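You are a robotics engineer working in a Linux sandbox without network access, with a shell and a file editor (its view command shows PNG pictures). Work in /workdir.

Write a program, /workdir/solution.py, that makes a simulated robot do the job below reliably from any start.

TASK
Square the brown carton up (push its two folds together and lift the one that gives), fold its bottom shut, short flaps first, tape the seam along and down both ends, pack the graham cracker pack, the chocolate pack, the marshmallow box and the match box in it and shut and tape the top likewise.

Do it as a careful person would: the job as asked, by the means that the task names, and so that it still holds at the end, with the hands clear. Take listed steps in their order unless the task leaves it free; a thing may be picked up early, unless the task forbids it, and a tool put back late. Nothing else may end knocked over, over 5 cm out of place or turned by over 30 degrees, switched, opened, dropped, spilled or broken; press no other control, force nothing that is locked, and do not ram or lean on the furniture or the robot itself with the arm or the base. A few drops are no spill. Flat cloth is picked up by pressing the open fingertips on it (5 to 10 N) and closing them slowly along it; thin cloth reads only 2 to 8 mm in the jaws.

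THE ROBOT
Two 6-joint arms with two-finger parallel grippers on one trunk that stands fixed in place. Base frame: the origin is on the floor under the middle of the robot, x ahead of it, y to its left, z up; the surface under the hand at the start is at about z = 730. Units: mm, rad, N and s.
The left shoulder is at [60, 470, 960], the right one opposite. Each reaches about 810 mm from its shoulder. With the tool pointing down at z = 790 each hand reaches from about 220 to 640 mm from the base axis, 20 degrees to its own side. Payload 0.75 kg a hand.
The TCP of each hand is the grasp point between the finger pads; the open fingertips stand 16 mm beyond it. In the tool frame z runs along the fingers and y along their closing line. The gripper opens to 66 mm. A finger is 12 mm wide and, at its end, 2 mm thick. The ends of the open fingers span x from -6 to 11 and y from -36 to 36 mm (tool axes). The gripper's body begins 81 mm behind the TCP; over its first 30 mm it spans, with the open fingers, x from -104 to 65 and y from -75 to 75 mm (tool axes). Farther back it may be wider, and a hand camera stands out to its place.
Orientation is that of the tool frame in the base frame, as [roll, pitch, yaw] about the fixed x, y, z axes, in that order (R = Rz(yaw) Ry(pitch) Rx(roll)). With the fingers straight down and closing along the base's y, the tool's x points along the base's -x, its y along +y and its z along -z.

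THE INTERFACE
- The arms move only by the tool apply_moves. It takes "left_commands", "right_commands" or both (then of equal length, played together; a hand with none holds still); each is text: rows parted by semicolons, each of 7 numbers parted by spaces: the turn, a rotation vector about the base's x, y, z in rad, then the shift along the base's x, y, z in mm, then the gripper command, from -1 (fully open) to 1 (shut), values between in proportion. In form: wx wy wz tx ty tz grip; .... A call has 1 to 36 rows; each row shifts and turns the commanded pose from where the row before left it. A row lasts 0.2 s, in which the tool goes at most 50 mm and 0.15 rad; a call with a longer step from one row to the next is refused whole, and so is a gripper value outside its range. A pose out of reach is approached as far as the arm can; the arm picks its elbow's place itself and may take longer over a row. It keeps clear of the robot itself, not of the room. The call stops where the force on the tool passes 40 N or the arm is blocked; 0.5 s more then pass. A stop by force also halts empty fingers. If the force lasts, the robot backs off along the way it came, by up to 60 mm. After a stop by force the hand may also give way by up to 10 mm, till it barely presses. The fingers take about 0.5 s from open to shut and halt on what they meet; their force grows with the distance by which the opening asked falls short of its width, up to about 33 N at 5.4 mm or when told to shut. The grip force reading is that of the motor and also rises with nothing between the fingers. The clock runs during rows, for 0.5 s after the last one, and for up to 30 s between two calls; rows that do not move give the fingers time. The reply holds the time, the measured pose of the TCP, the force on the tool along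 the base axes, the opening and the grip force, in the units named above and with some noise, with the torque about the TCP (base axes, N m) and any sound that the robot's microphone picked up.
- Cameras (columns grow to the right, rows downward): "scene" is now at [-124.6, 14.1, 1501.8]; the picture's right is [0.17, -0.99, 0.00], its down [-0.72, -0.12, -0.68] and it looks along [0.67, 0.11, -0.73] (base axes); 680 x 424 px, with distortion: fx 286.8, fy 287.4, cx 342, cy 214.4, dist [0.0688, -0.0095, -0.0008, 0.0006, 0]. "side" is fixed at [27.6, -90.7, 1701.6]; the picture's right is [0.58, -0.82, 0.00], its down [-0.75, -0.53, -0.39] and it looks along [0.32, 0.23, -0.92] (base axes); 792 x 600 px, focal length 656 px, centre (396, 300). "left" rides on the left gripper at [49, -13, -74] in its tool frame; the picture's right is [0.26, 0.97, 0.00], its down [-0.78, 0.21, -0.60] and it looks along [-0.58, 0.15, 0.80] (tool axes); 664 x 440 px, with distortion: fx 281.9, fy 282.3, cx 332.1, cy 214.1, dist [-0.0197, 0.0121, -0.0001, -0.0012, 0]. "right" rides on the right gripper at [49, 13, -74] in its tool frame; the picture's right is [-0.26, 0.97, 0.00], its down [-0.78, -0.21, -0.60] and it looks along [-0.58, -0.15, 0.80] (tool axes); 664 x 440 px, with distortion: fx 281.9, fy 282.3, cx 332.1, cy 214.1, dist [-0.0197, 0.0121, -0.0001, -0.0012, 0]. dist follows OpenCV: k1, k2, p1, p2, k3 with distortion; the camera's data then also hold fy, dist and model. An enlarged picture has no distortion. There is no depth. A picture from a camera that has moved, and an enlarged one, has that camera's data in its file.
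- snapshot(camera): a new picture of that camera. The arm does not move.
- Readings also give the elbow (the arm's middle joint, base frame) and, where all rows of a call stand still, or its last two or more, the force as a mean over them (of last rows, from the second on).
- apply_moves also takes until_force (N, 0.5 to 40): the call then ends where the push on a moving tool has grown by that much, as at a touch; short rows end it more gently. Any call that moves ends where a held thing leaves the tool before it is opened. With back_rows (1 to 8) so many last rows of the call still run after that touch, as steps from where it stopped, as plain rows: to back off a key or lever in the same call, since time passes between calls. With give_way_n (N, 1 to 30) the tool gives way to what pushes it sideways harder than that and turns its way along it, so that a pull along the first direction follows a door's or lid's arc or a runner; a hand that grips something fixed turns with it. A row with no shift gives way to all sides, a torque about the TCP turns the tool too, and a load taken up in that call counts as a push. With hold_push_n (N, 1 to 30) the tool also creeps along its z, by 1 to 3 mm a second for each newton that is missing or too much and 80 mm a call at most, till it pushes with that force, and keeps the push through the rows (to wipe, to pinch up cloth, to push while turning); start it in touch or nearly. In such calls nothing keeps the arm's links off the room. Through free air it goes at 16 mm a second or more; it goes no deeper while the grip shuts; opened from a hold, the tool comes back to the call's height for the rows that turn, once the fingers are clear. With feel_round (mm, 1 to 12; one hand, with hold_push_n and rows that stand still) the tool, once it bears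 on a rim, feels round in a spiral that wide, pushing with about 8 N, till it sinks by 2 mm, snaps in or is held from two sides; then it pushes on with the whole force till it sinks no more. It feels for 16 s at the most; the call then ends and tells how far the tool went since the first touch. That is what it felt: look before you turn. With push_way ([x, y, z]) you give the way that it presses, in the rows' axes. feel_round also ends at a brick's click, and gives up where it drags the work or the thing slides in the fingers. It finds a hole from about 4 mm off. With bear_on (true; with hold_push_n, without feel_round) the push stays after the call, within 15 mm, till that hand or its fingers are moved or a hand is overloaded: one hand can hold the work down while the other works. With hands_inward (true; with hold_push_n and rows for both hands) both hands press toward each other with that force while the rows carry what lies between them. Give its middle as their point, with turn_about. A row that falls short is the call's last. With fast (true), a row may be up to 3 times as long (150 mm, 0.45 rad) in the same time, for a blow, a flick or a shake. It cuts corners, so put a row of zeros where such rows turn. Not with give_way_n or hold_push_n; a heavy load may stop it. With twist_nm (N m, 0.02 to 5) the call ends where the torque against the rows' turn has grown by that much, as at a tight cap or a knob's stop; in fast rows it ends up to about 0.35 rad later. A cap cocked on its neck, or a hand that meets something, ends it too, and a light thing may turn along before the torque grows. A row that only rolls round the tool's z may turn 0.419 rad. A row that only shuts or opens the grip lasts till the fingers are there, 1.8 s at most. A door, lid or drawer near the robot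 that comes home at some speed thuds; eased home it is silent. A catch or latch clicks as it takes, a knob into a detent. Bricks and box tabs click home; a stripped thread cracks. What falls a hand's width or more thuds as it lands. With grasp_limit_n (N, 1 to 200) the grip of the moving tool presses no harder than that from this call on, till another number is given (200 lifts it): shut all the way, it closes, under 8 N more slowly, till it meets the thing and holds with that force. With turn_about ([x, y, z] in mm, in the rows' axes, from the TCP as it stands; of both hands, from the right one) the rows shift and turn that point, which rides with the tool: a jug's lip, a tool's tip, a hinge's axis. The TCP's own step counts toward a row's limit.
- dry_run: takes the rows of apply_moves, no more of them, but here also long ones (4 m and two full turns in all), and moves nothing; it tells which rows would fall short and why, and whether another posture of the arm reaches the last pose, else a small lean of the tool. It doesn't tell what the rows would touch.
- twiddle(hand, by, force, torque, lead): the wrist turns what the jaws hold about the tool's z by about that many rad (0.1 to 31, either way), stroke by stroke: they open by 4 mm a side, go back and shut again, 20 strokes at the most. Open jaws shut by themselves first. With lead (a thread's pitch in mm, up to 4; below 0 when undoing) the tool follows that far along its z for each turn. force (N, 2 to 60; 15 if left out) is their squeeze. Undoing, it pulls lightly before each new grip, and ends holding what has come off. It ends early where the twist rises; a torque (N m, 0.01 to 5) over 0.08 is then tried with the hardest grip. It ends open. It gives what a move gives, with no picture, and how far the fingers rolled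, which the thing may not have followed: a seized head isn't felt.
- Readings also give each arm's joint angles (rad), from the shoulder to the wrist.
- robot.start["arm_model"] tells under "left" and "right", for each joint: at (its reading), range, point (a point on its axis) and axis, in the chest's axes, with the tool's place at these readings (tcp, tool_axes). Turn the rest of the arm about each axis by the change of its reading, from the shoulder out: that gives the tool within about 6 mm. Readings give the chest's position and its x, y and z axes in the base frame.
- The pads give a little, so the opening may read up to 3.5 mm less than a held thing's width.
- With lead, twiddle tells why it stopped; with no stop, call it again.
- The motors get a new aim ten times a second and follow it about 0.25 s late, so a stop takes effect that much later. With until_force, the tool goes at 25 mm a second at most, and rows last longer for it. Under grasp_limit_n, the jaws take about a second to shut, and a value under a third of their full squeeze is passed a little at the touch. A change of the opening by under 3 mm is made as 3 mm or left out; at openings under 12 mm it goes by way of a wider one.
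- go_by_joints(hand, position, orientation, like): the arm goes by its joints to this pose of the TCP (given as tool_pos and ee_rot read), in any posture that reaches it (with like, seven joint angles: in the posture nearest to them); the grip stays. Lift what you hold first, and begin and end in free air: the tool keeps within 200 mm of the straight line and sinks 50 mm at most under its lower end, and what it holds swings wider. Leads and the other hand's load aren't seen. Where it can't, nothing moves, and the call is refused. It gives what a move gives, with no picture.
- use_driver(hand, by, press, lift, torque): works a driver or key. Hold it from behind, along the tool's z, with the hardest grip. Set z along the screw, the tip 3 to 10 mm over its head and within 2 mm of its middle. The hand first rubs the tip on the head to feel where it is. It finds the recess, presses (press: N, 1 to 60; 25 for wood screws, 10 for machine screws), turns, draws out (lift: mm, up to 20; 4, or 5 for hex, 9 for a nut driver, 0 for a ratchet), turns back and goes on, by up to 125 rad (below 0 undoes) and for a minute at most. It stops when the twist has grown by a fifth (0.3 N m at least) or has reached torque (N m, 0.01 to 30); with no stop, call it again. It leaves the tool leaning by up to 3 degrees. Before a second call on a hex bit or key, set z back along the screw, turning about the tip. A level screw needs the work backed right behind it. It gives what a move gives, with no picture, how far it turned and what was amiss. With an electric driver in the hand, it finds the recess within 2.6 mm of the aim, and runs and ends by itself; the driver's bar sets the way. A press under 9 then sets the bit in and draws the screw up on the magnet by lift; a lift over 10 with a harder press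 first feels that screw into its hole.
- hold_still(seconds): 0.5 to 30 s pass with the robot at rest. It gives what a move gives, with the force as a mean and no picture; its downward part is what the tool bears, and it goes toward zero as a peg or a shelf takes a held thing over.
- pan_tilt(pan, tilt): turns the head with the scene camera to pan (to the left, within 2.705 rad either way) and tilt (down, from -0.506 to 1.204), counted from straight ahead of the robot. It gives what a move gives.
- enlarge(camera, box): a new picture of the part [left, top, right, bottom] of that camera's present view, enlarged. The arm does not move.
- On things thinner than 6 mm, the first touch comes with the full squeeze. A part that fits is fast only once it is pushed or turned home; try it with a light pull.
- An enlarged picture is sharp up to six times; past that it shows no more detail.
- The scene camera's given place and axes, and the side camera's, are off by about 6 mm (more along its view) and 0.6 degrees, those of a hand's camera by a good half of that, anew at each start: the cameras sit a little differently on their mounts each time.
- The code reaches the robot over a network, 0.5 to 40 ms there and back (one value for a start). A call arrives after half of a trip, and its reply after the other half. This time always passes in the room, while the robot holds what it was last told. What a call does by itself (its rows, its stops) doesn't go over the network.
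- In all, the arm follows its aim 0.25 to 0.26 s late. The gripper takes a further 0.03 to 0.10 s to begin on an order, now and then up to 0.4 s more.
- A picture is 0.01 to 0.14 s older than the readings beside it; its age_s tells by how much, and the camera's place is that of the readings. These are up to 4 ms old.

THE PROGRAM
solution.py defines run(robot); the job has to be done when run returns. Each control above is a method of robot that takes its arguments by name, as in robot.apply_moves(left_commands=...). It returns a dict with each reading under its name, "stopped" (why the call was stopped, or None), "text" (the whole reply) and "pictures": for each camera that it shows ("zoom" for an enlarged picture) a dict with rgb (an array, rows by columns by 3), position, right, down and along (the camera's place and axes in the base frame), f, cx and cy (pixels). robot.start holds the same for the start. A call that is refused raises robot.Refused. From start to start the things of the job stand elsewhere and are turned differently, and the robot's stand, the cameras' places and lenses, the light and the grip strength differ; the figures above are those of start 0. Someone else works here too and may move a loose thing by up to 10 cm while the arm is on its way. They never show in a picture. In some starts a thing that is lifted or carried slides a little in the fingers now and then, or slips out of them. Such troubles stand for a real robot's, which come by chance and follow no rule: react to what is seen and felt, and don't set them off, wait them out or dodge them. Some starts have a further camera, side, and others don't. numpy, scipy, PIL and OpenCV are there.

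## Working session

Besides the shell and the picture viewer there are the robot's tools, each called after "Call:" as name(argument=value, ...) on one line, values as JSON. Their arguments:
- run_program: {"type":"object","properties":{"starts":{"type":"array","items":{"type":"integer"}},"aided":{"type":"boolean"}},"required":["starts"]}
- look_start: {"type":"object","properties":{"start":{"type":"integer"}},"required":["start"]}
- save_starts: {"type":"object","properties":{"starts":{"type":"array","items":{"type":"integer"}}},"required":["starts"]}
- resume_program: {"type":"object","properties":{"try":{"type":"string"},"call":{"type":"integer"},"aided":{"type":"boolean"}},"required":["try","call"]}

Start 0 reads:
t: 0.0
left_tool_pos: [386.9, 337.6, 1046.8]
left_ee_rot: [3.137, -0.011, 3.14]
left_contact_force: [0.0, 0.2, 0.4]
left_ft_torque: [0.0, -0.01, -0.01]
left_finger_gap: 66.0
left_grasp_force: 0.1
left_joint angles: [0.386, -0.014, 0.0, 1.634, -0.002, 1.534, 0.384]
left_elbow: [111.0, 448.9, 1261.1]
right_tool_pos: [402.8, -111.2, 963.8]
right_ee_rot: [-3.131, -0.007, 3.141]
right_contact_force: [-0.5, -0.1, -0.5]
right_ft_torque: [0.02, -0.01, 0.05]
right_finger_gap: 66.0
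right_grasp_force: 0.1
right_joint angles: [0.808, 0.518, 0.0, 1.145, -0.002, 1.492, 0.808]
right_elbow: [198.0, -325.0, 1191.1]
chest position: [-0.1, -0.2, 960.1]
chest axes: [[1.0, 0.0, 0.0], [0.0, 1.0, 0.0], [0.0, 0.0, 1.0]]
head pan, tilt: [0.169, 0.82]
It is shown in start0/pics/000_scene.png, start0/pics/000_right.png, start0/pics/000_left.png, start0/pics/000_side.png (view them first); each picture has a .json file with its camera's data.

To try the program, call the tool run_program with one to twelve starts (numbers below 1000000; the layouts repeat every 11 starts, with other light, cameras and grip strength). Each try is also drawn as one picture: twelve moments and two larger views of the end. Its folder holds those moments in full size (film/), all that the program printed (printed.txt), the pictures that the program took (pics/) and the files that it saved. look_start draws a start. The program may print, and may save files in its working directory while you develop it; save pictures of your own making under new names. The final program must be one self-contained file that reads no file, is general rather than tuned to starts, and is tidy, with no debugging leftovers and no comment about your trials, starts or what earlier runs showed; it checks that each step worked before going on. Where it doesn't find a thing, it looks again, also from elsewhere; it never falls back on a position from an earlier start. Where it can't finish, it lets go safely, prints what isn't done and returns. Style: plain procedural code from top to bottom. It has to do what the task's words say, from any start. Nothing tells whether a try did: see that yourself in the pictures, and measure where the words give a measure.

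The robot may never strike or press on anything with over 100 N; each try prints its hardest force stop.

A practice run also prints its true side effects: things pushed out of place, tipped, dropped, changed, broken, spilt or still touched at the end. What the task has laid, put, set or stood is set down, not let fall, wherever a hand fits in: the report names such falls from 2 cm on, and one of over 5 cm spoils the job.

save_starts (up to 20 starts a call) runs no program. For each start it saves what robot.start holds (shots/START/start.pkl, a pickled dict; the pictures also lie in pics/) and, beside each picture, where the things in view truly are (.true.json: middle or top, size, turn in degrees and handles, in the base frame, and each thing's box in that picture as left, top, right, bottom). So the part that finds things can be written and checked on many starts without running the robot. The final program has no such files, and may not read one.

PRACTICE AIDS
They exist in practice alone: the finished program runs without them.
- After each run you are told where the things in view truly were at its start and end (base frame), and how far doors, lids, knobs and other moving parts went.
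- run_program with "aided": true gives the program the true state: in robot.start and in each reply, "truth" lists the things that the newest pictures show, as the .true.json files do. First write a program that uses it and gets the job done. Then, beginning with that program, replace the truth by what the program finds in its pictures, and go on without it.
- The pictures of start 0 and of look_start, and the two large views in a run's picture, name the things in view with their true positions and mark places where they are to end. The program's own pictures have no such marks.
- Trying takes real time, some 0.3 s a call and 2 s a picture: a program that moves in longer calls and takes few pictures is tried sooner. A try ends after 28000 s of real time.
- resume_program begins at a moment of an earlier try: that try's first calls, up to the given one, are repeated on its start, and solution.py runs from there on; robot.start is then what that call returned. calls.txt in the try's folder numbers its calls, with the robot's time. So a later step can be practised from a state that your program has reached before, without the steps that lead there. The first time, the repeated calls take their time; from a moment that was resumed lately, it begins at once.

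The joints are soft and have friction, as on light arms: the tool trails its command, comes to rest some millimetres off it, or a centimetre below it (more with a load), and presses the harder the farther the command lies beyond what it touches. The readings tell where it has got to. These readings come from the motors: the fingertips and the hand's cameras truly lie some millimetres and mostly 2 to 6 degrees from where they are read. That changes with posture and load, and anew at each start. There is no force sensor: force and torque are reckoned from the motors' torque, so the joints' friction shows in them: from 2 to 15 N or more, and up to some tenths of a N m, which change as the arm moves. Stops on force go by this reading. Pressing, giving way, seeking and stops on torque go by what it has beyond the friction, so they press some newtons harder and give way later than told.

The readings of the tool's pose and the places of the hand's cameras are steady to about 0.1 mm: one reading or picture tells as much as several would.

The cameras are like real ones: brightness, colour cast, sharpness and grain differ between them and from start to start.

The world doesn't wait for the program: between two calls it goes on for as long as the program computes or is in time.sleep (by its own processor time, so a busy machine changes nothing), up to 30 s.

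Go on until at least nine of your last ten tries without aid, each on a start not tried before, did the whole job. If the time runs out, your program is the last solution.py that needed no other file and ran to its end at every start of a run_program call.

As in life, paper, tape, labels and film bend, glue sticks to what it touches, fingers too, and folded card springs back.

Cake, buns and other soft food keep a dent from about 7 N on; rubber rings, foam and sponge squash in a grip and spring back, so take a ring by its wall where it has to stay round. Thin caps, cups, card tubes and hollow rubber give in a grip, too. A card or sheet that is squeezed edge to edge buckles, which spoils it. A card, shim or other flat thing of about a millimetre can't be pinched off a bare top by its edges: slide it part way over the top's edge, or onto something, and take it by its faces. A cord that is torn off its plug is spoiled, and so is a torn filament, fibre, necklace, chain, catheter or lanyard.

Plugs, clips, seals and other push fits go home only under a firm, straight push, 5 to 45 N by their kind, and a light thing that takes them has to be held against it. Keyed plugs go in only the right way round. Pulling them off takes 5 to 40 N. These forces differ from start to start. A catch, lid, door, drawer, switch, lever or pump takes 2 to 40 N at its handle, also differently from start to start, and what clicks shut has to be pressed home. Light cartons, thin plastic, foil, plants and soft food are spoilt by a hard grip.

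```bash
cd /workdir; ls -laR . | head -50; cat start0/pics/*.json; nproc; free -g; python3 -V; pip list 2>/dev/null
```

```text
.:
total 16
drwxr-xr-x  4 agent agent 4096 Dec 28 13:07 .
drwxr-xr-x 22 root  root  4096 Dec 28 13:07 ..
drwxr-xr-x  2 agent agent 4096 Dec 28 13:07 pics
drwxr-xr-x  3 agent agent 4096 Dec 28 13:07 start0

./pics:
total 8
drwxr-xr-x 2 agent agent 4096 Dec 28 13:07 .
drwxr-xr-x 4 agent agent 4096 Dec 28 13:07 ..

./start0:
total 12
drwxr-xr-x 3 agent agent 4096 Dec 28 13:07 .
drwxr-xr-x 4 agent agent 4096 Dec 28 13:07 ..
drwxr-xr-x 2 agent agent 4096 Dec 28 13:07 pics

./start0/pics:
total 1784
drwxr-xr-x 2 agent agent   4096 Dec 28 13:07 .
drwxr-xr-x 3 agent agent   4096 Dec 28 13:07 ..
-rw-r--r-- 1 agent agent    275 Jan  1  1970 000_left.json
-rw-r--r-- 1 agent agent 348132 Jan  1  1970 000_left.png
-rw-r--r-- 1 agent agent    277 Jan  1  1970 000_right.json
-rw-r--r-- 1 agent agent 386540 Jan  1  1970 000_right.png
-rw-r--r-- 1 agent agent    275 Jan  1  1970 000_scene.json
-rw-r--r-- 1 agent agent 454522 Jan  1  1970 000_scene.png
-rw-r--r-- 1 agent agent    194 Jan  1  1970 000_side.json
-rw-r--r-- 1 agent agent 607424 Jan  1  1970 000_side.png
{"position": [339.1, 324.0, 1121.1], "right": [-0.2548, 0.967, 0.0069], "down": [0.7821, 0.2019, 0.5895], "along": [0.5687, 0.1557, -0.8077], "f": 281.9, "cx": 332.1, "cy": 214.1, "fy": 282.3, "dist": [-0.0197, 0.0121, -0.0001, -0.0012, 0], "model": "radial", "age_s": 0.024}{"position": [355.3, -97.9, 1037.8], "right": [0.2552, 0.9668, -0.0134], "down": [0.7805, -0.1978, 0.593], "along": [0.5706, -0.1618, -0.8051], "f": 281.9, "cx": 332.1, "cy": 214.1, "fy": 282.3, "dist": [-0.0197, 0.0121, -0.0001, -0.0012, 0], "model": "radial", "age_s": 0.044}{"position": [-124.6, 14.1, 1501.8], "right": [0.1685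, -0.9857, 0.0], "down": [-0.7215, -0.1233, -0.6814], "along": [0.6716, 0.1148, -0.7319], "f": 286.8, "cx": 342.0, "cy": 214.4, "fy": 287.4, "dist": [0.0688, -0.0095, -0.0008, 0.0006, 0], "model": "radial", "age_s": 0.033}{"position": [27.6, -90.7, 1701.6], "right": [0.5769, -0.8168, 0.0], "down": [-0.7508, -0.5302, -0.394], "along": [0.3218, 0.2273, -0.9191], "f": 656.1, "cx": 396.0, "cy": 300.0, "age_s": 0.047}2
               total        used        free      shared  buff/cache   available
Mem:               3           0           3           0           0           3
Swap:              0           0           0
Python 3.13.15
```

View /workdir/start0/pics/000_scene.png

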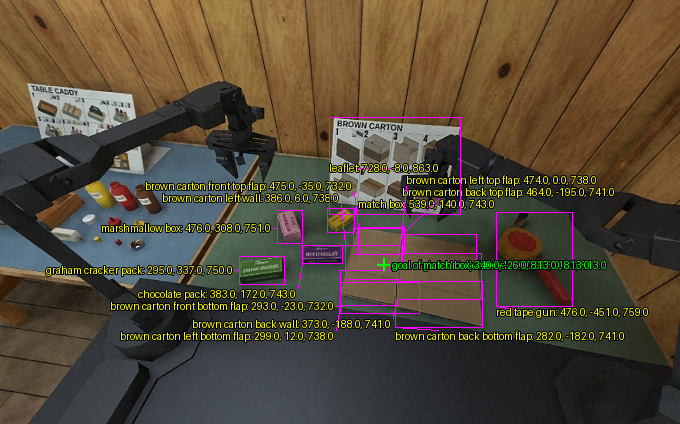

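View /workdir/start0/pics/000_side.png

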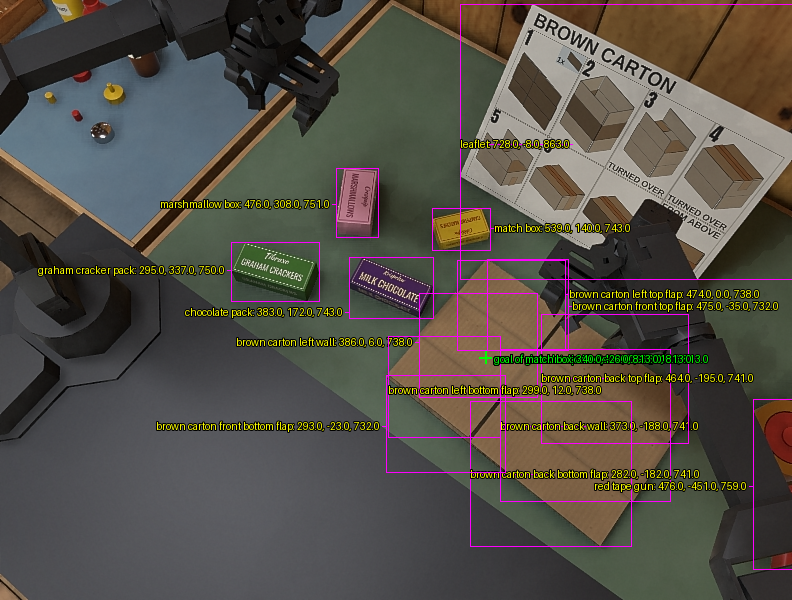

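View /workdir/start0/pics/000_left.png

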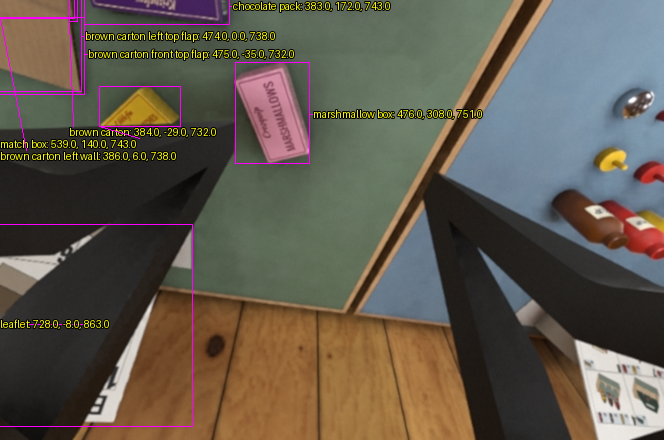

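View /workdir/start0/pics/000_right.png

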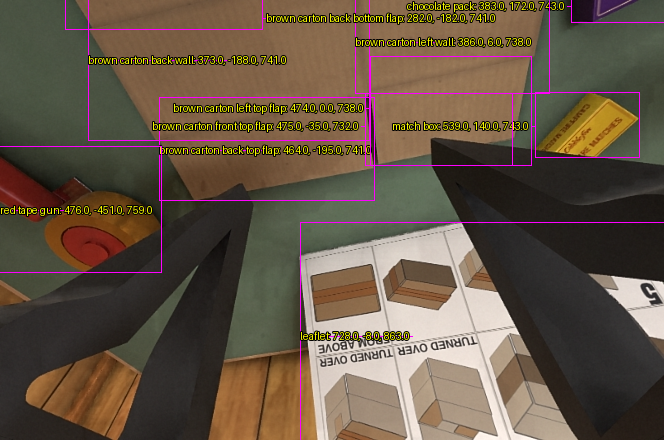

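Call:
save_starts(starts=[0,1,2,3,4,5,6,7,8,9,10])

```text
shots/0: start.pkl, pics/000_scene.true.json, pics/000_right.true.json, pics/000_left.true.json, pics/000_side.true.json
shots/1: start.pkl, pics/000_scene.true.json, pics/000_right.true.json, pics/000_left.true.json, pics/000_side.true.json
shots/2: start.pkl, pics/000_scene.true.json, pics/000_right.true.json, pics/000_left.true.json, pics/000_side.true.json
shots/3: start.pkl, pics/000_scene.true.json, pics/000_right.true.json, pics/000_left.true.json, pics/000_side.true.json
shots/4: start.pkl, pics/000_scene.true.json, pics/000_right.true.json, pics/000_left.true.json, pics/000_side.true.json
shots/5: start.pkl, pics/000_scene.true.json, pics/000_right.true.json, pics/000_left.true.json, pics/000_side.true.json
shots/6: start.pkl, pics/000_scene.true.json, pics/000_right.true.json, pics/000_left.true.json, pics/000_side.true.json
shots/7: start.pkl, pics/000_scene.true.json, pics/000_right.true.json, pics/000_left.true.json, pics/000_side.true.json
shots/8: start.pkl, pics/000_scene.true.json, pics/000_right.true.json, pics/000_left.true.json, pics/000_side.true.json
shots/9: start.pkl, pics/000_scene.true.json, pics/000_right.true.json, pics/000_left.true.json, pics/000_side.true.json
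shots/10: start.pkl, pics/000_scene.true.json, pics/000_right.true.json, pics/000_left.true.json, pics/000_side.true.json
```

```bash
cd /workdir; ls -R shots/0; cat shots/0/pics/000_scene.true.json; echo; python3 -c "
import pickle
d=pickle.load(open('shots/0/start.pkl','rb'))
for k,v in d.items():
    if k=='pictures':
        for c,p in v.items(): print(c,{a:(b if a!='rgb' else b.shape) for a,b in p.items()})
    else: print(k,repr(v))
"; python3 -c "import numpy, scipy, cv2, PIL; print(numpy.__version__, scipy.__version__, cv2.__version__, PIL.__version__)"; python3 -c "import mujoco"; python3 -c "import matplotlib"; which gcc g++
```

```text
shots/0:
pics
start.pkl

shots/0/pics:
000_left.json
000_left.png
000_left.true.json
000_right.json
000_right.png
000_right.true.json
000_scene.json
000_scene.png
000_scene.true.json
000_side.json
000_side.png
000_side.true.json
{"time_s": 0.0, "things": [{"name": "brown carton", "centre": [384.0, -29.0, 732.0], "size": [230.0, 101.0, 4.0], "yaw": -94.0, "tilt": 0, "foot_top_z": [730.0, 733.0]}, {"name": "graham cracker pack", "centre": [295.0, 337.0, 750.0], "size": [125.0, 55.0, 40.0], "yaw": -72.0, "tilt": 0, "foot_top_z": [730.0, 770.0], "box": [239, 256, 284, 284]}, {"name": "brown carton inside", "top": [340.0, -26.0, 813.0], "size": [218.0, 148.0], "yaw": -94.0}, {"name": "chocolate pack", "centre": [383.0, 172.0, 743.0], "size": [125.0, 50.0, 26.0], "yaw": -79.0, "tilt": 0, "foot_top_z": [730.0, 756.0], "box": [302, 245, 342, 263]}, {"name": "marshmallow box", "centre": [476.0, 308.0, 751.0], "size": [105.0, 56.0, 42.0], "yaw": -150.0, "tilt": 0, "foot_top_z": [730.0, 772.0], "box": [277, 210, 302, 243]}, {"name": "match box", "centre": [539.0, 140.0, 743.0], "size": [85.0, 48.0, 26.0], "yaw": 140.0, "tilt": 0, "foot_top_z":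 [730.0, 756.0], "box": [327, 208, 354, 232]}, {"name": "brown carton back wall", "centre": [373.0, -188.0, 741.0], "moves": "turns", "axis": [-1.0, 0.07, 0.0], "pivot": [365.0, -303.0, 739.0], "now": 178.0, "shut_open": [90.0, 0.0], "box": [397, 253, 481, 299]}, {"name": "brown carton back top flap", "centre": [464.0, -195.0, 741.0], "handles": [[496.0, -197.0, 741.0]], "moves": "turns", "axis": [0.07, 1.0, 0.0], "pivot": [424.0, -192.0, 741.0], "now": 0.0, "shut_open": [90.0, 0.0], "box": [402, 234, 476, 267]}, {"name": "brown carton left wall", "centre": [386.0, 6.0, 738.0], "moves": "turns", "axis": [-1.0, 0.07, 0.0], "pivot": [381.0, -74.0, 739.0], "now": 2.0, "shut_open": [90.0, 0.0], "box": [345, 245, 401, 279]}, {"name": "brown carton front top flap", "centre": [475.0, -35.0, 732.0], "handles": [[507.0, -37.0, 732.0]], "moves": "turns", "axis": [-0.07, -1.0, 0.0], "pivot": [435.0, -32.0, 732.0], "now": 0.0, "shut_open": [90.0, 0.0], "box": [358, 227, 404, 254]}, {"name": "brown carton left top flap", "centre": [474.0, 0.0, 738.0], "handles": [[506.0, -2.0, 738.0]], "moves": "turns", "axis": [0.07, 1.0, -0.03], "pivot": [433.0, 3.0, 738.0], "now": 0.0, "shut_open": [90.0, 0.0], "box": [353, 228, 402, 254]}, {"name": "brown carton back bottom flap", "centre": [282.0, -182.0, 741.0], "handles": [[247.0, -217.0, 741.0]], "moves": "turns", "axis": [-0.07, -1.0, 0.0], "pivot": [323.0, -185.0, 741.0], "now": 0.0, "shut_open": [90.0, 0.0], "box": [395, 281, 482, 327]}, {"name": "brown carton front bottom flap", "centre": [293.0, -23.0, 732.0], "handles": [[263.0, 17.0, 732.0]], "moves": "turns", "axis": [0.07, 1.0, 0.0], "pivot": [334.0, -25.0, 732.0], "now": 0.0, "shut_open": [90.0, 0.0], "box": [340, 282, 419, 313]}, {"name": "brown carton left bottom flap", "centre":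 [299.0, 12.0, 738.0], "handles": [[265.0, -11.0, 739.0]], "moves": "turns", "axis": [-0.07, -1.0, 0.03], "pivot": [340.0, 9.0, 738.0], "now": 0.0, "shut_open": [90.0, 0.0], "box": [340, 270, 397, 305]}, {"name": "leaflet", "centre": [728.0, -8.0, 863.0], "size": [420.0, 193.0, 265.0], "yaw": -90.0, "tilt": 0, "foot_top_z": [730.0, 995.0], "box": [329, 117, 460, 214]}, {"name": "red tape gun", "centre": [476.0, -451.0, 759.0], "size": [307.0, 125.0, 58.0], "yaw": 14.0, "tilt": 0, "foot_top_z": [730.0, 788.0], "handles": [[389.0, -491.0, 759.0]], "box": [496, 212, 572, 306]}]}
stopped None
text 't: 0.0\nleft_tool_pos: [386.9, 337.6, 1046.8]\nleft_ee_rot: [3.137, -0.011, 3.14]\nleft_contact_force: [0.0, 0.2, 0.4]\nleft_ft_torque: [0.0, -0.01, -0.01]\nleft_finger_gap: 66.0\nleft_grasp_force: 0.1\nleft_joint angles: [0.386, -0.014, 0.0, 1.634, -0.002, 1.534, 0.384]\nleft_elbow: [111.0, 448.9, 1261.1]\nright_tool_pos: [402.8, -111.2, 963.8]\nright_ee_rot: [-3.131, -0.007, 3.141]\nright_contact_force: [-0.5, -0.1, -0.5]\nright_ft_torque: [0.02, -0.01, 0.05]\nright_finger_gap: 66.0\nright_grasp_force: 0.1\nright_joint angles: [0.808, 0.518, 0.0, 1.145, -0.002, 1.492, 0.808]\nright_elbow: [198.0, -325.0, 1191.1]\nchest position: [-0.1, -0.2, 960.1]\nchest axes: [[1.0, 0.0, 0.0], [0.0, 1.0, 0.0], [0.0, 0.0, 1.0]]\nhead pan, tilt: [0.169, 0.82]'
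t 0.0
left_tool_pos [386.9, 337.6, 1046.8]
left_ee_rot [3.137, -0.011, 3.14]
left_contact_force [0.0, 0.2, 0.4]
left_ft_torque [0.0, -0.01, -0.01]
left_finger_gap 66.0
left_grasp_force 0.1
left_joint angles [0.386, -0.014, 0.0, 1.634, -0.002, 1.534, 0.384]
left_elbow [111.0, 448.9, 1261.1]
right_tool_pos [402.8, -111.2, 963.8]
right_ee_rot [-3.131, -0.007, 3.141]
right_contact_force [-0.5, -0.1, -0.5]
right_ft_torque [0.02, -0.01, 0.05]
right_finger_gap 66.0
right_grasp_force 0.1
right_joint angles [0.808, 0.518, 0.0, 1.145, -0.002, 1.492, 0.808]
right_elbow [198.0, -325.0, 1191.1]
chest position [-0.1, -0.2, 960.1]
chest axes [[1.0, 0.0, 0.0], [0.0, 1.0, 0.0], [0.0, 0.0, 1.0]]
head pan, tilt [0.169, 0.82]
scene {'position': array([-124.6,   14.1, 1501.8]), 'right': array([ 0.1685, -0.9857,  0.    ]), 'down': array([-0.7215, -0.1233, -0.6814]), 'along': array([ 0.6716,  0.1148, -0.7319]), 'f': 286.8, 'cx': 342.0, 'cy': 214.4, 'fy': 287.4, 'dist': array([ 0.0688, -0.0095, -0.0008,  0.0006,  0.    ]), 'model': 'radial', 'age_s': 0.033, 'rgb': (424, 680, 3)}
right {'position': array([ 355.3,  -97.9, 1037.8]), 'right': array([ 0.2552,  0.9668, -0.0134]), 'down': array([ 0.7805, -0.1978,  0.593 ]), 'along': array([ 0.5706, -0.1618, -0.8051]), 'f': 281.9, 'cx': 332.1, 'cy': 214.1, 'fy': 282.3, 'dist': array([-0.0197,  0.0121, -0.0001, -0.0012,  0.    ]), 'model': 'radial', 'age_s': 0.044, 'rgb': (440, 664, 3)}
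left {'position': array([ 339.1,  324. , 1121.1]), 'right': array([-0.2548,  0.967 ,  0.0069]), 'down': array([0.7821, 0.2019, 0.5895]), 'along': array([ 0.5687,  0.1557, -0.8077]), 'f': 281.9, 'cx': 332.1, 'cy': 214.1, 'fy': 282.3, 'dist': array([-0.0197,  0.0121, -0.0001, -0.0012,  0.    ]), 'model': 'radial', 'age_s': 0.024, 'rgb': (440, 664, 3)}
side {'position': array([  27.6,  -90.7, 1701.6]), 'right': array([ 0.5769, -0.8168,  0.    ]), 'down': array([-0.7508, -0.5302, -0.394 ]), 'along': array([ 0.3218,  0.2273, -0.9191]), 'f': 656.1, 'cx': 396.0, 'cy': 300.0, 'age_s': 0.047, 'rgb': (600, 792, 3)}
arm_model {'left': {'at': [0.38572, -0.01431, 0.0, 1.63293, -0.00122, 1.53502, 0.38345], 'range': [[-3.05433, 3.05433], [-1.81514, 1.22173], [0.0, 0.0], [0.03491, 3.10669], [-3.05433, 3.05433], [-1.8326, 2.19911], [-3.05433, 3.05433]], 'point': [[60.0, 470.0, -48.0], [60.0, 470.0, 0.0], [60.0, 470.0, 0.0], [111.2, 449.2, 300.8], [296.3, 374.0, 291.3], [388.8, 336.5, 286.5], [387.7, 337.0, 181.8]], 'axis': [[0.0, 0.0, -1.0], [0.3763, 0.9265, 0.0], [0.0, 0.0, 0.0], [0.3763, 0.9265, 0.0], [-0.9254, 0.3759, 0.0478], [0.3764, 0.9265, 0.0012], [0.0107, -0.0056, 0.9999]], 'slides': [False, False, False, False, False, False, False], 'tcp': [386.8, 337.6, 86.8], 'tool_axes': [[-1.0, 0.0015, 0.0099], [0.0016, 1.0, 0.0056], [-0.0099, 0.0056, -0.9999]]}, 'right': {'at': [0.80879, 0.51784, 0.0, 1.14476, -0.00175, 1.49226, 0.80809], 'range': [[-3.05433, 3.05433], [-1.81514, 1.22173], [0.0, 0.0], [0.03491, 3.10669], [-3.05433, 3.05433], [-1.8326, 2.19911], [-3.05433, 3.05433]], 'point': [[60.0, -470.0, -48.1], [60.0, -470.0, 0.0], [60.0, -470.0, 0.0], [198.2, -325.1, 231.2], [335.7, -181.0, 212.8], [404.5, -109.0, 203.7], [403.6, -110.1, 98.9]], 'axis': [[0.0, 0.0, 1.0], [-0.7235, 0.6903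, 0.0], [0.0, 0.0, 0.0], [-0.7235, 0.6903, 0.0], [0.6874, 0.7204, -0.0917], [-0.7236, 0.6902, -0.0017], [-0.008, -0.0108, -0.9999]], 'slides': [False, False, False, False, False, False, False], 'tcp': [402.9, -111.2, 3.9], 'tool_axes': [[-1.0, -0.0001, 0.0072], [-0.0001, 0.9999, -0.0108], [-0.0072, -0.0108, -0.9999]]}}
2.3.5 1.16.1 4.12.0 12.3.0Traceback (most recent call last):
  File "<string>", line 1, in <module>
    import matplotlib
ModuleNotFoundError: No module named 'matplotlib'
which: no gcc in (/usr/local/sbin:/usr/local/bin:/usr/sbin:/usr/bin:/sbin:/bin)
which: no g++ in (/usr/local/sbin:/usr/local/bin:/usr/sbin:/usr/bin:/sbin:/bin)
```

```bash
cd /workdir; python3 -c "
import json,pickle
for s in range(11):
    print('---',s)
    T={}
    for c in ['scene','side','left','right']:
        for t in json.load(open(f'shots/{s}/pics/000_{c}.true.json'))['things']: T[t['name']]=t
    for n,t in T.items():
        if 'flap' in n: continue
        print(n,{k:v for k,v in t.items() if k not in('name','box','tilt','moves','shut_open')})
    d=pickle.load(open(f'shots/{s}/start.pkl','rb'))
    print(d['left_tool_pos'],d['right_tool_pos'],d['chest position'],d['head pan, tilt'],d['arm_model']['left']['point'][1],list(d['pictures']), d['pictures']['scene']['position'], d['pictures']['scene']['f'], d['pictures']['side']['position'])
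"; python3 -c "
from PIL import Image
ims=[Image.open(f'/workdir/shots/{s}/pics/000_scene.png') for s in range(11)]
print([i.size for i in ims])
W=Image.new('RGB',(680*3,424*4))
for i,m in enumerate(ims): W.paste(m,(680*(i%3),424*(i//3)))
W.save('/workdir/pics/all_scene.png')
"
```

```text
--- 0
brown carton {'centre': [384.0, -29.0, 732.0], 'size': [230.0, 101.0, 4.0], 'yaw': -94.0, 'foot_top_z': [730.0, 733.0]}
graham cracker pack {'centre': [295.0, 337.0, 750.0], 'size': [125.0, 55.0, 40.0], 'yaw': -72.0, 'foot_top_z': [730.0, 770.0]}
brown carton inside {'top': [340.0, -26.0, 813.0], 'size': [218.0, 148.0], 'yaw': -94.0}
chocolate pack {'centre': [383.0, 172.0, 743.0], 'size': [125.0, 50.0, 26.0], 'yaw': -79.0, 'foot_top_z': [730.0, 756.0]}
marshmallow box {'centre': [476.0, 308.0, 751.0], 'size': [105.0, 56.0, 42.0], 'yaw': -150.0, 'foot_top_z': [730.0, 772.0]}
match box {'centre': [539.0, 140.0, 743.0], 'size': [85.0, 48.0, 26.0], 'yaw': 140.0, 'foot_top_z': [730.0, 756.0]}
brown carton back wall {'centre': [373.0, -188.0, 741.0], 'axis': [-1.0, 0.07, 0.0], 'pivot': [365.0, -303.0, 739.0], 'now': 178.0}
brown carton left wall {'centre': [386.0, 6.0, 738.0], 'axis': [-1.0, 0.07, 0.0], 'pivot': [381.0, -74.0, 739.0], 'now': 2.0}
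leaflet {'centre': [728.0, -8.0, 863.0], 'size': [420.0, 193.0, 265.0], 'yaw': -90.0, 'foot_top_z': [730.0, 995.0]}
red tape gun {'centre': [476.0, -451.0, 759.0], 'size': [307.0, 125.0, 58.0], 'yaw': 14.0, 'foot_top_z': [730.0, 788.0], 'handles': [[389.0, -491.0, 759.0]]}
[386.9, 337.6, 1046.8] [402.8, -111.2, 963.8] [-0.1, -0.2, 960.1] [0.169, 0.82] [60.0, 470.0, 0.0] ['scene', 'right', 'left', 'side'] [-124.6   14.1 1501.8] 286.8 [  27.6  -90.7 1701.6]
--- 1
brown carton {'centre': [377.0, 23.0, 732.0], 'size': [230.0, 101.0, 4.0], 'yaw': -57.0, 'foot_top_z': [730.0, 733.0]}
graham cracker pack {'centre': [358.0, 307.0, 750.0], 'size': [125.0, 55.0, 40.0], 'yaw': 100.0, 'foot_top_z': [730.0, 770.0]}
brown carton inside {'top': [339.0, -1.0, 813.0], 'size': [218.0, 148.0], 'yaw': -57.0}
chocolate pack {'centre': [549.0, 248.0, 743.0], 'size': [125.0, 50.0, 26.0], 'yaw': -86.0, 'foot_top_z': [730.0, 756.0]}
marshmallow box {'centre': [448.0, 300.0, 751.0], 'size': [105.0, 56.0, 42.0], 'yaw': -83.0, 'foot_top_z': [730.0, 772.0]}
match box {'centre': [658.0, 205.0, 743.0], 'size': [85.0, 48.0, 26.0], 'yaw': 140.0, 'foot_top_z': [730.0, 756.0]}
brown carton left wall {'centre': [358.0, 53.0, 738.0], 'axis': [-0.84, -0.54, 0.0], 'pivot': [401.0, -14.0, 739.0], 'now': 2.0}
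brown carton back wall {'centre': [463.0, -111.0, 741.0], 'axis': [-0.84, -0.54, 0.0], 'pivot': [526.0, -208.0, 739.0], 'now': 178.0}
red tape gun {'centre': [410.0, -370.0, 759.0], 'size': [307.0, 125.0, 58.0], 'yaw': 13.0, 'foot_top_z': [730.0, 788.0], 'handles': [[323.0, -408.0, 759.0]]}
[343.9, 346.2, 987.5] [285.4, -52.0, 1024.1] [0.0, -0.1, 960.0] [0.473, 0.874] [60.0, 470.0, 0.0] ['scene', 'right', 'left', 'side'] [-135.2   36.8 1497.5] 315.5 [  49.7 1595.6 1211.5]
--- 2
brown carton {'centre': [439.0, -80.0, 732.0], 'size': [230.0, 101.0, 4.0], 'yaw': -119.0, 'foot_top_z': [730.0, 733.0]}
graham cracker pack {'centre': [489.0, 311.0, 750.0], 'size': [125.0, 55.0, 40.0], 'yaw': 13.0, 'foot_top_z': [730.0, 770.0]}
brown carton inside {'top': [400.0, -59.0, 813.0], 'size': [218.0, 148.0], 'yaw': -119.0}
chocolate pack {'centre': [403.0, 165.0, 743.0], 'size': [125.0, 50.0, 26.0], 'yaw': -96.0, 'foot_top_z': [730.0, 756.0]}
marshmallow box {'centre': [642.0, 262.0, 751.0], 'size': [105.0, 56.0, 42.0], 'yaw': 76.0, 'foot_top_z': [730.0, 772.0]}
match box {'centre': [525.0, 90.0, 743.0], 'size': [85.0, 48.0, 26.0], 'yaw': -6.0, 'foot_top_z': [730.0, 756.0]}
brown carton back wall {'centre': [363.0, -221.0, 741.0], 'axis': [-0.88, 0.48, 0.0], 'pivot': [308.0, -322.0, 739.0], 'now': 178.0}
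brown carton left wall {'centre': [456.0, -49.0, 738.0], 'axis': [-0.88, 0.48, 0.0], 'pivot': [418.0, -119.0, 739.0], 'now': 2.0}
[369.1, 196.3, 1011.4] [272.6, -99.3, 1066.3] [-0.1, 0.1, 960.0] [0.335, 0.859] [60.0, 470.0, 0.0] ['scene', 'right', 'left', 'side'] [-130.    26.9 1498.8] 271.2 [  92.8  760.6 1186.6]
--- 3
brown carton {'centre': [389.0, -9.0, 732.0], 'size': [230.0, 101.0, 4.0], 'yaw': -66.0, 'foot_top_z': [730.0, 733.0]}
graham cracker pack {'centre': [323.0, 296.0, 750.0], 'size': [125.0, 55.0, 40.0], 'yaw': -99.0, 'foot_top_z': [730.0, 770.0]}
brown carton inside {'top': [348.0, -27.0, 813.0], 'size': [218.0, 148.0], 'yaw': -66.0}
chocolate pack {'centre': [413.0, 215.0, 743.0], 'size': [125.0, 50.0, 26.0], 'yaw': -90.0, 'foot_top_z': [730.0, 756.0]}
marshmallow box {'centre': [534.0, 270.0, 751.0], 'size': [105.0, 56.0, 42.0], 'yaw': -111.0, 'foot_top_z': [730.0, 772.0]}
match box {'centre': [585.0, 124.0, 743.0], 'size': [85.0, 48.0, 26.0], 'yaw': 83.0, 'foot_top_z': [730.0, 756.0]}
brown carton left wall {'centre': [374.0, 23.0, 738.0], 'axis': [-0.91, -0.41, 0.0], 'pivot': [407.0, -50.0, 739.0], 'now': 2.0}
brown carton back wall {'centre': [454.0, -155.0, 741.0], 'axis': [-0.91, -0.41, 0.0], 'pivot': [501.0, -259.0, 739.0], 'now': 178.0}
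red tape gun {'centre': [582.0, -378.0, 759.0], 'size': [307.0, 125.0, 58.0], 'yaw': 32.0, 'foot_top_z': [730.0, 788.0], 'handles': [[512.0, -442.0, 759.0]]}
[375.6, 266.4, 960.0] [350.6, -46.1, 962.7] [-0.1, 0.2, 959.9] [-0.065, 0.962] [60.0, 470.0, 0.0] ['scene', 'right', 'left', 'side'] [-131.9   -4.9 1490.7] 299.3 [ 2.3000e+02 -5.0000e-01  1.7903e+03]
--- 4
brown carton {'centre': [400.0, -4.0, 732.0], 'size': [230.0, 101.0, 4.0], 'yaw': -88.0, 'foot_top_z': [730.0, 733.0]}
graham cracker pack {'centre': [306.0, 280.0, 750.0], 'size': [125.0, 55.0, 40.0], 'yaw': -117.0, 'foot_top_z': [730.0, 770.0]}
brown carton inside {'top': [355.0, -5.0, 813.0], 'size': [218.0, 148.0], 'yaw': -88.0}
chocolate pack {'centre': [407.0, 206.0, 743.0], 'size': [125.0, 50.0, 26.0], 'yaw': -97.0, 'foot_top_z': [730.0, 756.0]}
marshmallow box {'centre': [530.0, 290.0, 751.0], 'size': [105.0, 56.0, 42.0], 'yaw': 20.0, 'foot_top_z': [730.0, 772.0]}
match box {'centre': [576.0, 170.0, 743.0], 'size': [85.0, 48.0, 26.0], 'yaw': 37.0, 'foot_top_z': [730.0, 756.0]}
brown carton left wall {'centre': [399.0, 31.0, 738.0], 'axis': [-1.0, -0.04, 0.0], 'pivot': [402.0, -48.0, 739.0], 'now': 2.0}
brown carton back wall {'centre': [406.0, -163.0, 741.0], 'axis': [-1.0, -0.04, 0.0], 'pivot': [411.0, -278.0, 739.0], 'now': 178.0}
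[487.9, 342.4, 963.4] [289.0, -22.7, 1040.8] [0.1, -0.1, 960.0] [0.517, 0.949] [60.0, 470.0, 0.0] ['scene', 'right', 'left', 'side'] [-140.7   37.6 1491.7] 299.6 [ 188.7  871.3 1048.1]
--- 5
brown carton {'centre': [420.0, 32.0, 732.0], 'size': [230.0, 101.0, 4.0], 'yaw': -80.0, 'foot_top_z': [730.0, 733.0]}
graham cracker pack {'centre': [233.0, 279.0, 750.0], 'size': [125.0, 55.0, 40.0], 'yaw': -79.0, 'foot_top_z': [730.0, 770.0]}
brown carton inside {'top': [376.0, 24.0, 813.0], 'size': [218.0, 148.0], 'yaw': -80.0}
chocolate pack {'centre': [334.0, 307.0, 743.0], 'size': [125.0, 50.0, 26.0], 'yaw': -88.0, 'foot_top_z': [730.0, 756.0]}
marshmallow box {'centre': [490.0, 386.0, 751.0], 'size': [105.0, 56.0, 42.0], 'yaw': -136.0, 'foot_top_z': [730.0, 772.0]}
match box {'centre': [454.0, 224.0, 743.0], 'size': [85.0, 48.0, 26.0], 'yaw': 7.0, 'foot_top_z': [730.0, 756.0]}
brown carton left wall {'centre': [414.0, 66.0, 738.0], 'axis': [-0.98, -0.18, 0.0], 'pivot': [428.0, -12.0, 739.0], 'now': 2.0}
brown carton back wall {'centre': [449.0, -125.0, 741.0], 'axis': [-0.98, -0.18, 0.0], 'pivot': [470.0, -238.0, 739.0], 'now': 178.0}
[336.8, 306.3, 1028.0] [288.8, -26.5, 1051.9] [0.1, 0.1, 959.9] [0.176, 0.78] [60.0, 470.0, 0.0] ['scene', 'right', 'left', 'side'] [-122.6   15.  1505.3] 277.1 [  84.8  333.4 2100.3]
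--- 6
brown carton {'centre': [388.0, 40.0, 732.0], 'size': [230.0, 101.0, 4.0], 'yaw': -88.0, 'foot_top_z': [730.0, 733.0]}
graham cracker pack {'centre': [253.0, 255.0, 750.0], 'size': [125.0, 55.0, 40.0], 'yaw': -87.0, 'foot_top_z': [730.0, 770.0]}
brown carton inside {'top': [344.0, 39.0, 813.0], 'size': [218.0, 148.0], 'yaw': -88.0}
chocolate pack {'centre': [344.0, 247.0, 743.0], 'size': [125.0, 50.0, 26.0], 'yaw': -94.0, 'foot_top_z': [730.0, 756.0]}
marshmallow box {'centre': [470.0, 338.0, 751.0], 'size': [105.0, 56.0, 42.0], 'yaw': -94.0, 'foot_top_z': [730.0, 772.0]}
match box {'centre': [576.0, 254.0, 743.0], 'size': [85.0, 48.0, 26.0], 'yaw': 98.0, 'foot_top_z': [730.0, 756.0]}
brown carton back wall {'centre': [393.0, -120.0, 741.0], 'axis': [-1.0, -0.03, 0.0], 'pivot': [397.0, -235.0, 739.0], 'now': 178.0}
brown carton left wall {'centre': [387.0, 75.0, 738.0], 'axis': [-1.0, -0.03, 0.0], 'pivot': [390.0, -5.0, 739.0], 'now': 2.0}
red tape gun {'centre': [417.0, -351.0, 759.0], 'size': [307.0, 125.0, 58.0], 'yaw': 33.0, 'foot_top_z': [730.0, 788.0], 'handles': [[348.0, -416.0, 759.0]]}
[341.9, 394.0, 1053.1] [287.5, -38.2, 1040.2] [0.2, 0.1, 960.0] [0.216, 0.824] [60.0, 470.0, 0.0] ['scene', 'right', 'left', 'side'] [-125.4   17.9 1501.7] 318.6 [  38.4  136.6 1781.7]
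--- 7
brown carton {'centre': [434.0, 16.0, 732.0], 'size': [230.0, 101.0, 4.0], 'yaw': -99.0, 'foot_top_z': [730.0, 733.0]}
graham cracker pack {'centre': [288.0, 284.0, 750.0], 'size': [125.0, 55.0, 40.0], 'yaw': -83.0, 'foot_top_z': [730.0, 770.0]}
brown carton inside {'top': [390.0, 23.0, 813.0], 'size': [218.0, 148.0], 'yaw': -99.0}
chocolate pack {'centre': [395.0, 224.0, 743.0], 'size': [125.0, 50.0, 26.0], 'yaw': -94.0, 'foot_top_z': [730.0, 756.0]}
marshmallow box {'centre': [477.0, 292.0, 751.0], 'size': [105.0, 56.0, 42.0], 'yaw': 84.0, 'foot_top_z': [730.0, 772.0]}
match box {'centre': [597.0, 215.0, 743.0], 'size': [85.0, 48.0, 26.0], 'yaw': 84.0, 'foot_top_z': [730.0, 756.0]}
brown carton back wall {'centre': [408.0, -142.0, 741.0], 'axis': [-0.99, 0.16, 0.0], 'pivot': [389.0, -255.0, 739.0], 'now': 178.0}
brown carton left wall {'centre': [439.0, 51.0, 738.0], 'axis': [-0.99, 0.16, 0.0], 'pivot': [426.0, -28.0, 739.0], 'now': 2.0}
[391.8, 288.0, 1014.6] [288.9, -25.1, 1059.5] [-0.0, -0.1, 959.9] [0.082, 0.777] [60.0, 470.0, 0.0] ['scene', 'right', 'left', 'side'] [-121.5    7.  1505.5] 291.9 [  31.   822.7 1140.8]
--- 8
brown carton {'centre': [370.0, 19.0, 732.0], 'size': [230.0, 101.0, 4.0], 'yaw': -68.0, 'foot_top_z': [730.0, 733.0]}
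graham cracker pack {'centre': [284.0, 259.0, 750.0], 'size': [125.0, 55.0, 40.0], 'yaw': -86.0, 'foot_top_z': [730.0, 770.0]}
brown carton inside {'top': [329.0, 2.0, 813.0], 'size': [218.0, 148.0], 'yaw': -68.0}
chocolate pack {'centre': [372.0, 323.0, 743.0], 'size': [125.0, 50.0, 26.0], 'yaw': -87.0, 'foot_top_z': [730.0, 756.0]}
marshmallow box {'centre': [504.0, 303.0, 751.0], 'size': [105.0, 56.0, 42.0], 'yaw': -97.0, 'foot_top_z': [730.0, 772.0]}
match box {'centre': [601.0, 321.0, 743.0], 'size': [85.0, 48.0, 26.0], 'yaw': -47.0, 'foot_top_z': [730.0, 756.0]}
brown carton left wall {'centre': [357.0, 51.0, 738.0], 'axis': [-0.92, -0.38, 0.0], 'pivot': [387.0, -23.0, 739.0], 'now': 2.0}
brown carton back wall {'centre': [431.0, -129.0, 741.0], 'axis': [-0.92, -0.38, 0.0], 'pivot': [475.0, -235.0, 739.0], 'now': 178.0}
[374.5, 287.1, 990.7] [288.3, -30.6, 1051.2] [-0.0, -0.1, 960.0] [0.197, 0.853] [60.0, 470.0, 0.0] ['scene', 'right', 'left', 'side'] [-126.8   16.1 1499.2] 294.9 [ 344. 1274. 1120.]
--- 9
brown carton {'centre': [338.0, 14.0, 732.0], 'size': [230.0, 101.0, 4.0], 'yaw': -93.0, 'foot_top_z': [730.0, 733.0]}
graham cracker pack {'centre': [296.0, 313.0, 750.0], 'size': [125.0, 55.0, 40.0], 'yaw': 79.0, 'foot_top_z': [730.0, 770.0]}
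brown carton inside {'top': [294.0, 17.0, 813.0], 'size': [218.0, 148.0], 'yaw': -93.0}
chocolate pack {'centre': [377.0, 244.0, 743.0], 'size': [125.0, 50.0, 26.0], 'yaw': -89.0, 'foot_top_z': [730.0, 756.0]}
marshmallow box {'centre': [545.0, 270.0, 751.0], 'size': [105.0, 56.0, 42.0], 'yaw': -63.0, 'foot_top_z': [730.0, 772.0]}
match box {'centre': [540.0, 73.0, 743.0], 'size': [85.0, 48.0, 26.0], 'yaw': 76.0, 'foot_top_z': [730.0, 756.0]}
brown carton left wall {'centre': [340.0, 49.0, 738.0], 'axis': [-1.0, 0.06, 0.0], 'pivot': [336.0, -31.0, 739.0], 'now': 2.0}
brown carton back wall {'centre': [329.0, -146.0, 741.0], 'axis': [-1.0, 0.06, 0.0], 'pivot': [322.0, -260.0, 739.0], 'now': 178.0}
[375.9, 371.1, 1031.0] [288.2, -31.7, 1067.1] [0.2, 0.1, 960.0] [0.333, 1.035] [60.0, 470.0, 0.0] ['scene', 'right', 'left', 'side'] [-140.5   23.  1485.4] 285.8 [ 159.6  239.9 1768.2]
--- 10
brown carton {'centre': [460.0, 10.0, 732.0], 'size': [230.0, 101.0, 4.0], 'yaw': -90.0, 'foot_top_z': [730.0, 733.0]}
graham cracker pack {'centre': [320.0, 268.0, 750.0], 'size': [125.0, 55.0, 40.0], 'yaw': 77.0, 'foot_top_z': [730.0, 770.0]}
brown carton inside {'top': [415.0, 10.0, 813.0], 'size': [218.0, 148.0], 'yaw': -90.0}
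chocolate pack {'centre': [426.0, 298.0, 743.0], 'size': [125.0, 50.0, 26.0], 'yaw': 97.0, 'foot_top_z': [730.0, 756.0]}
marshmallow box {'centre': [516.0, 245.0, 751.0], 'size': [105.0, 56.0, 42.0], 'yaw': -89.0, 'foot_top_z': [730.0, 772.0]}
match box {'centre': [670.0, 260.0, 743.0], 'size': [85.0, 48.0, 26.0], 'yaw': 36.0, 'foot_top_z': [730.0, 756.0]}
brown carton left wall {'centre': [460.0, 45.0, 738.0], 'axis': [-1.0, 0.0, 0.0], 'pivot': [460.0, -35.0, 739.0], 'now': 2.0}
brown carton back wall {'centre': [460.0, -150.0, 741.0], 'axis': [-1.0, 0.0, 0.0], 'pivot': [460.0, -265.0, 739.0], 'now': 178.0}
[352.7, 269.1, 1051.5] [350.6, -44.9, 983.3] [0.1, -0.2, 959.8] [0.166, 0.791] [60.0, 470.0, 0.0] ['scene', 'right', 'left', 'side'] [-121.3   14.4 1502.6] 304.6 [ -12.2  767.  1246.2]
[(680, 424), (680, 424), (680, 424), (680, 424), (680, 424), (680, 424), (680, 424), (680, 424), (680, 424), (680, 424), (680, 424)]
```

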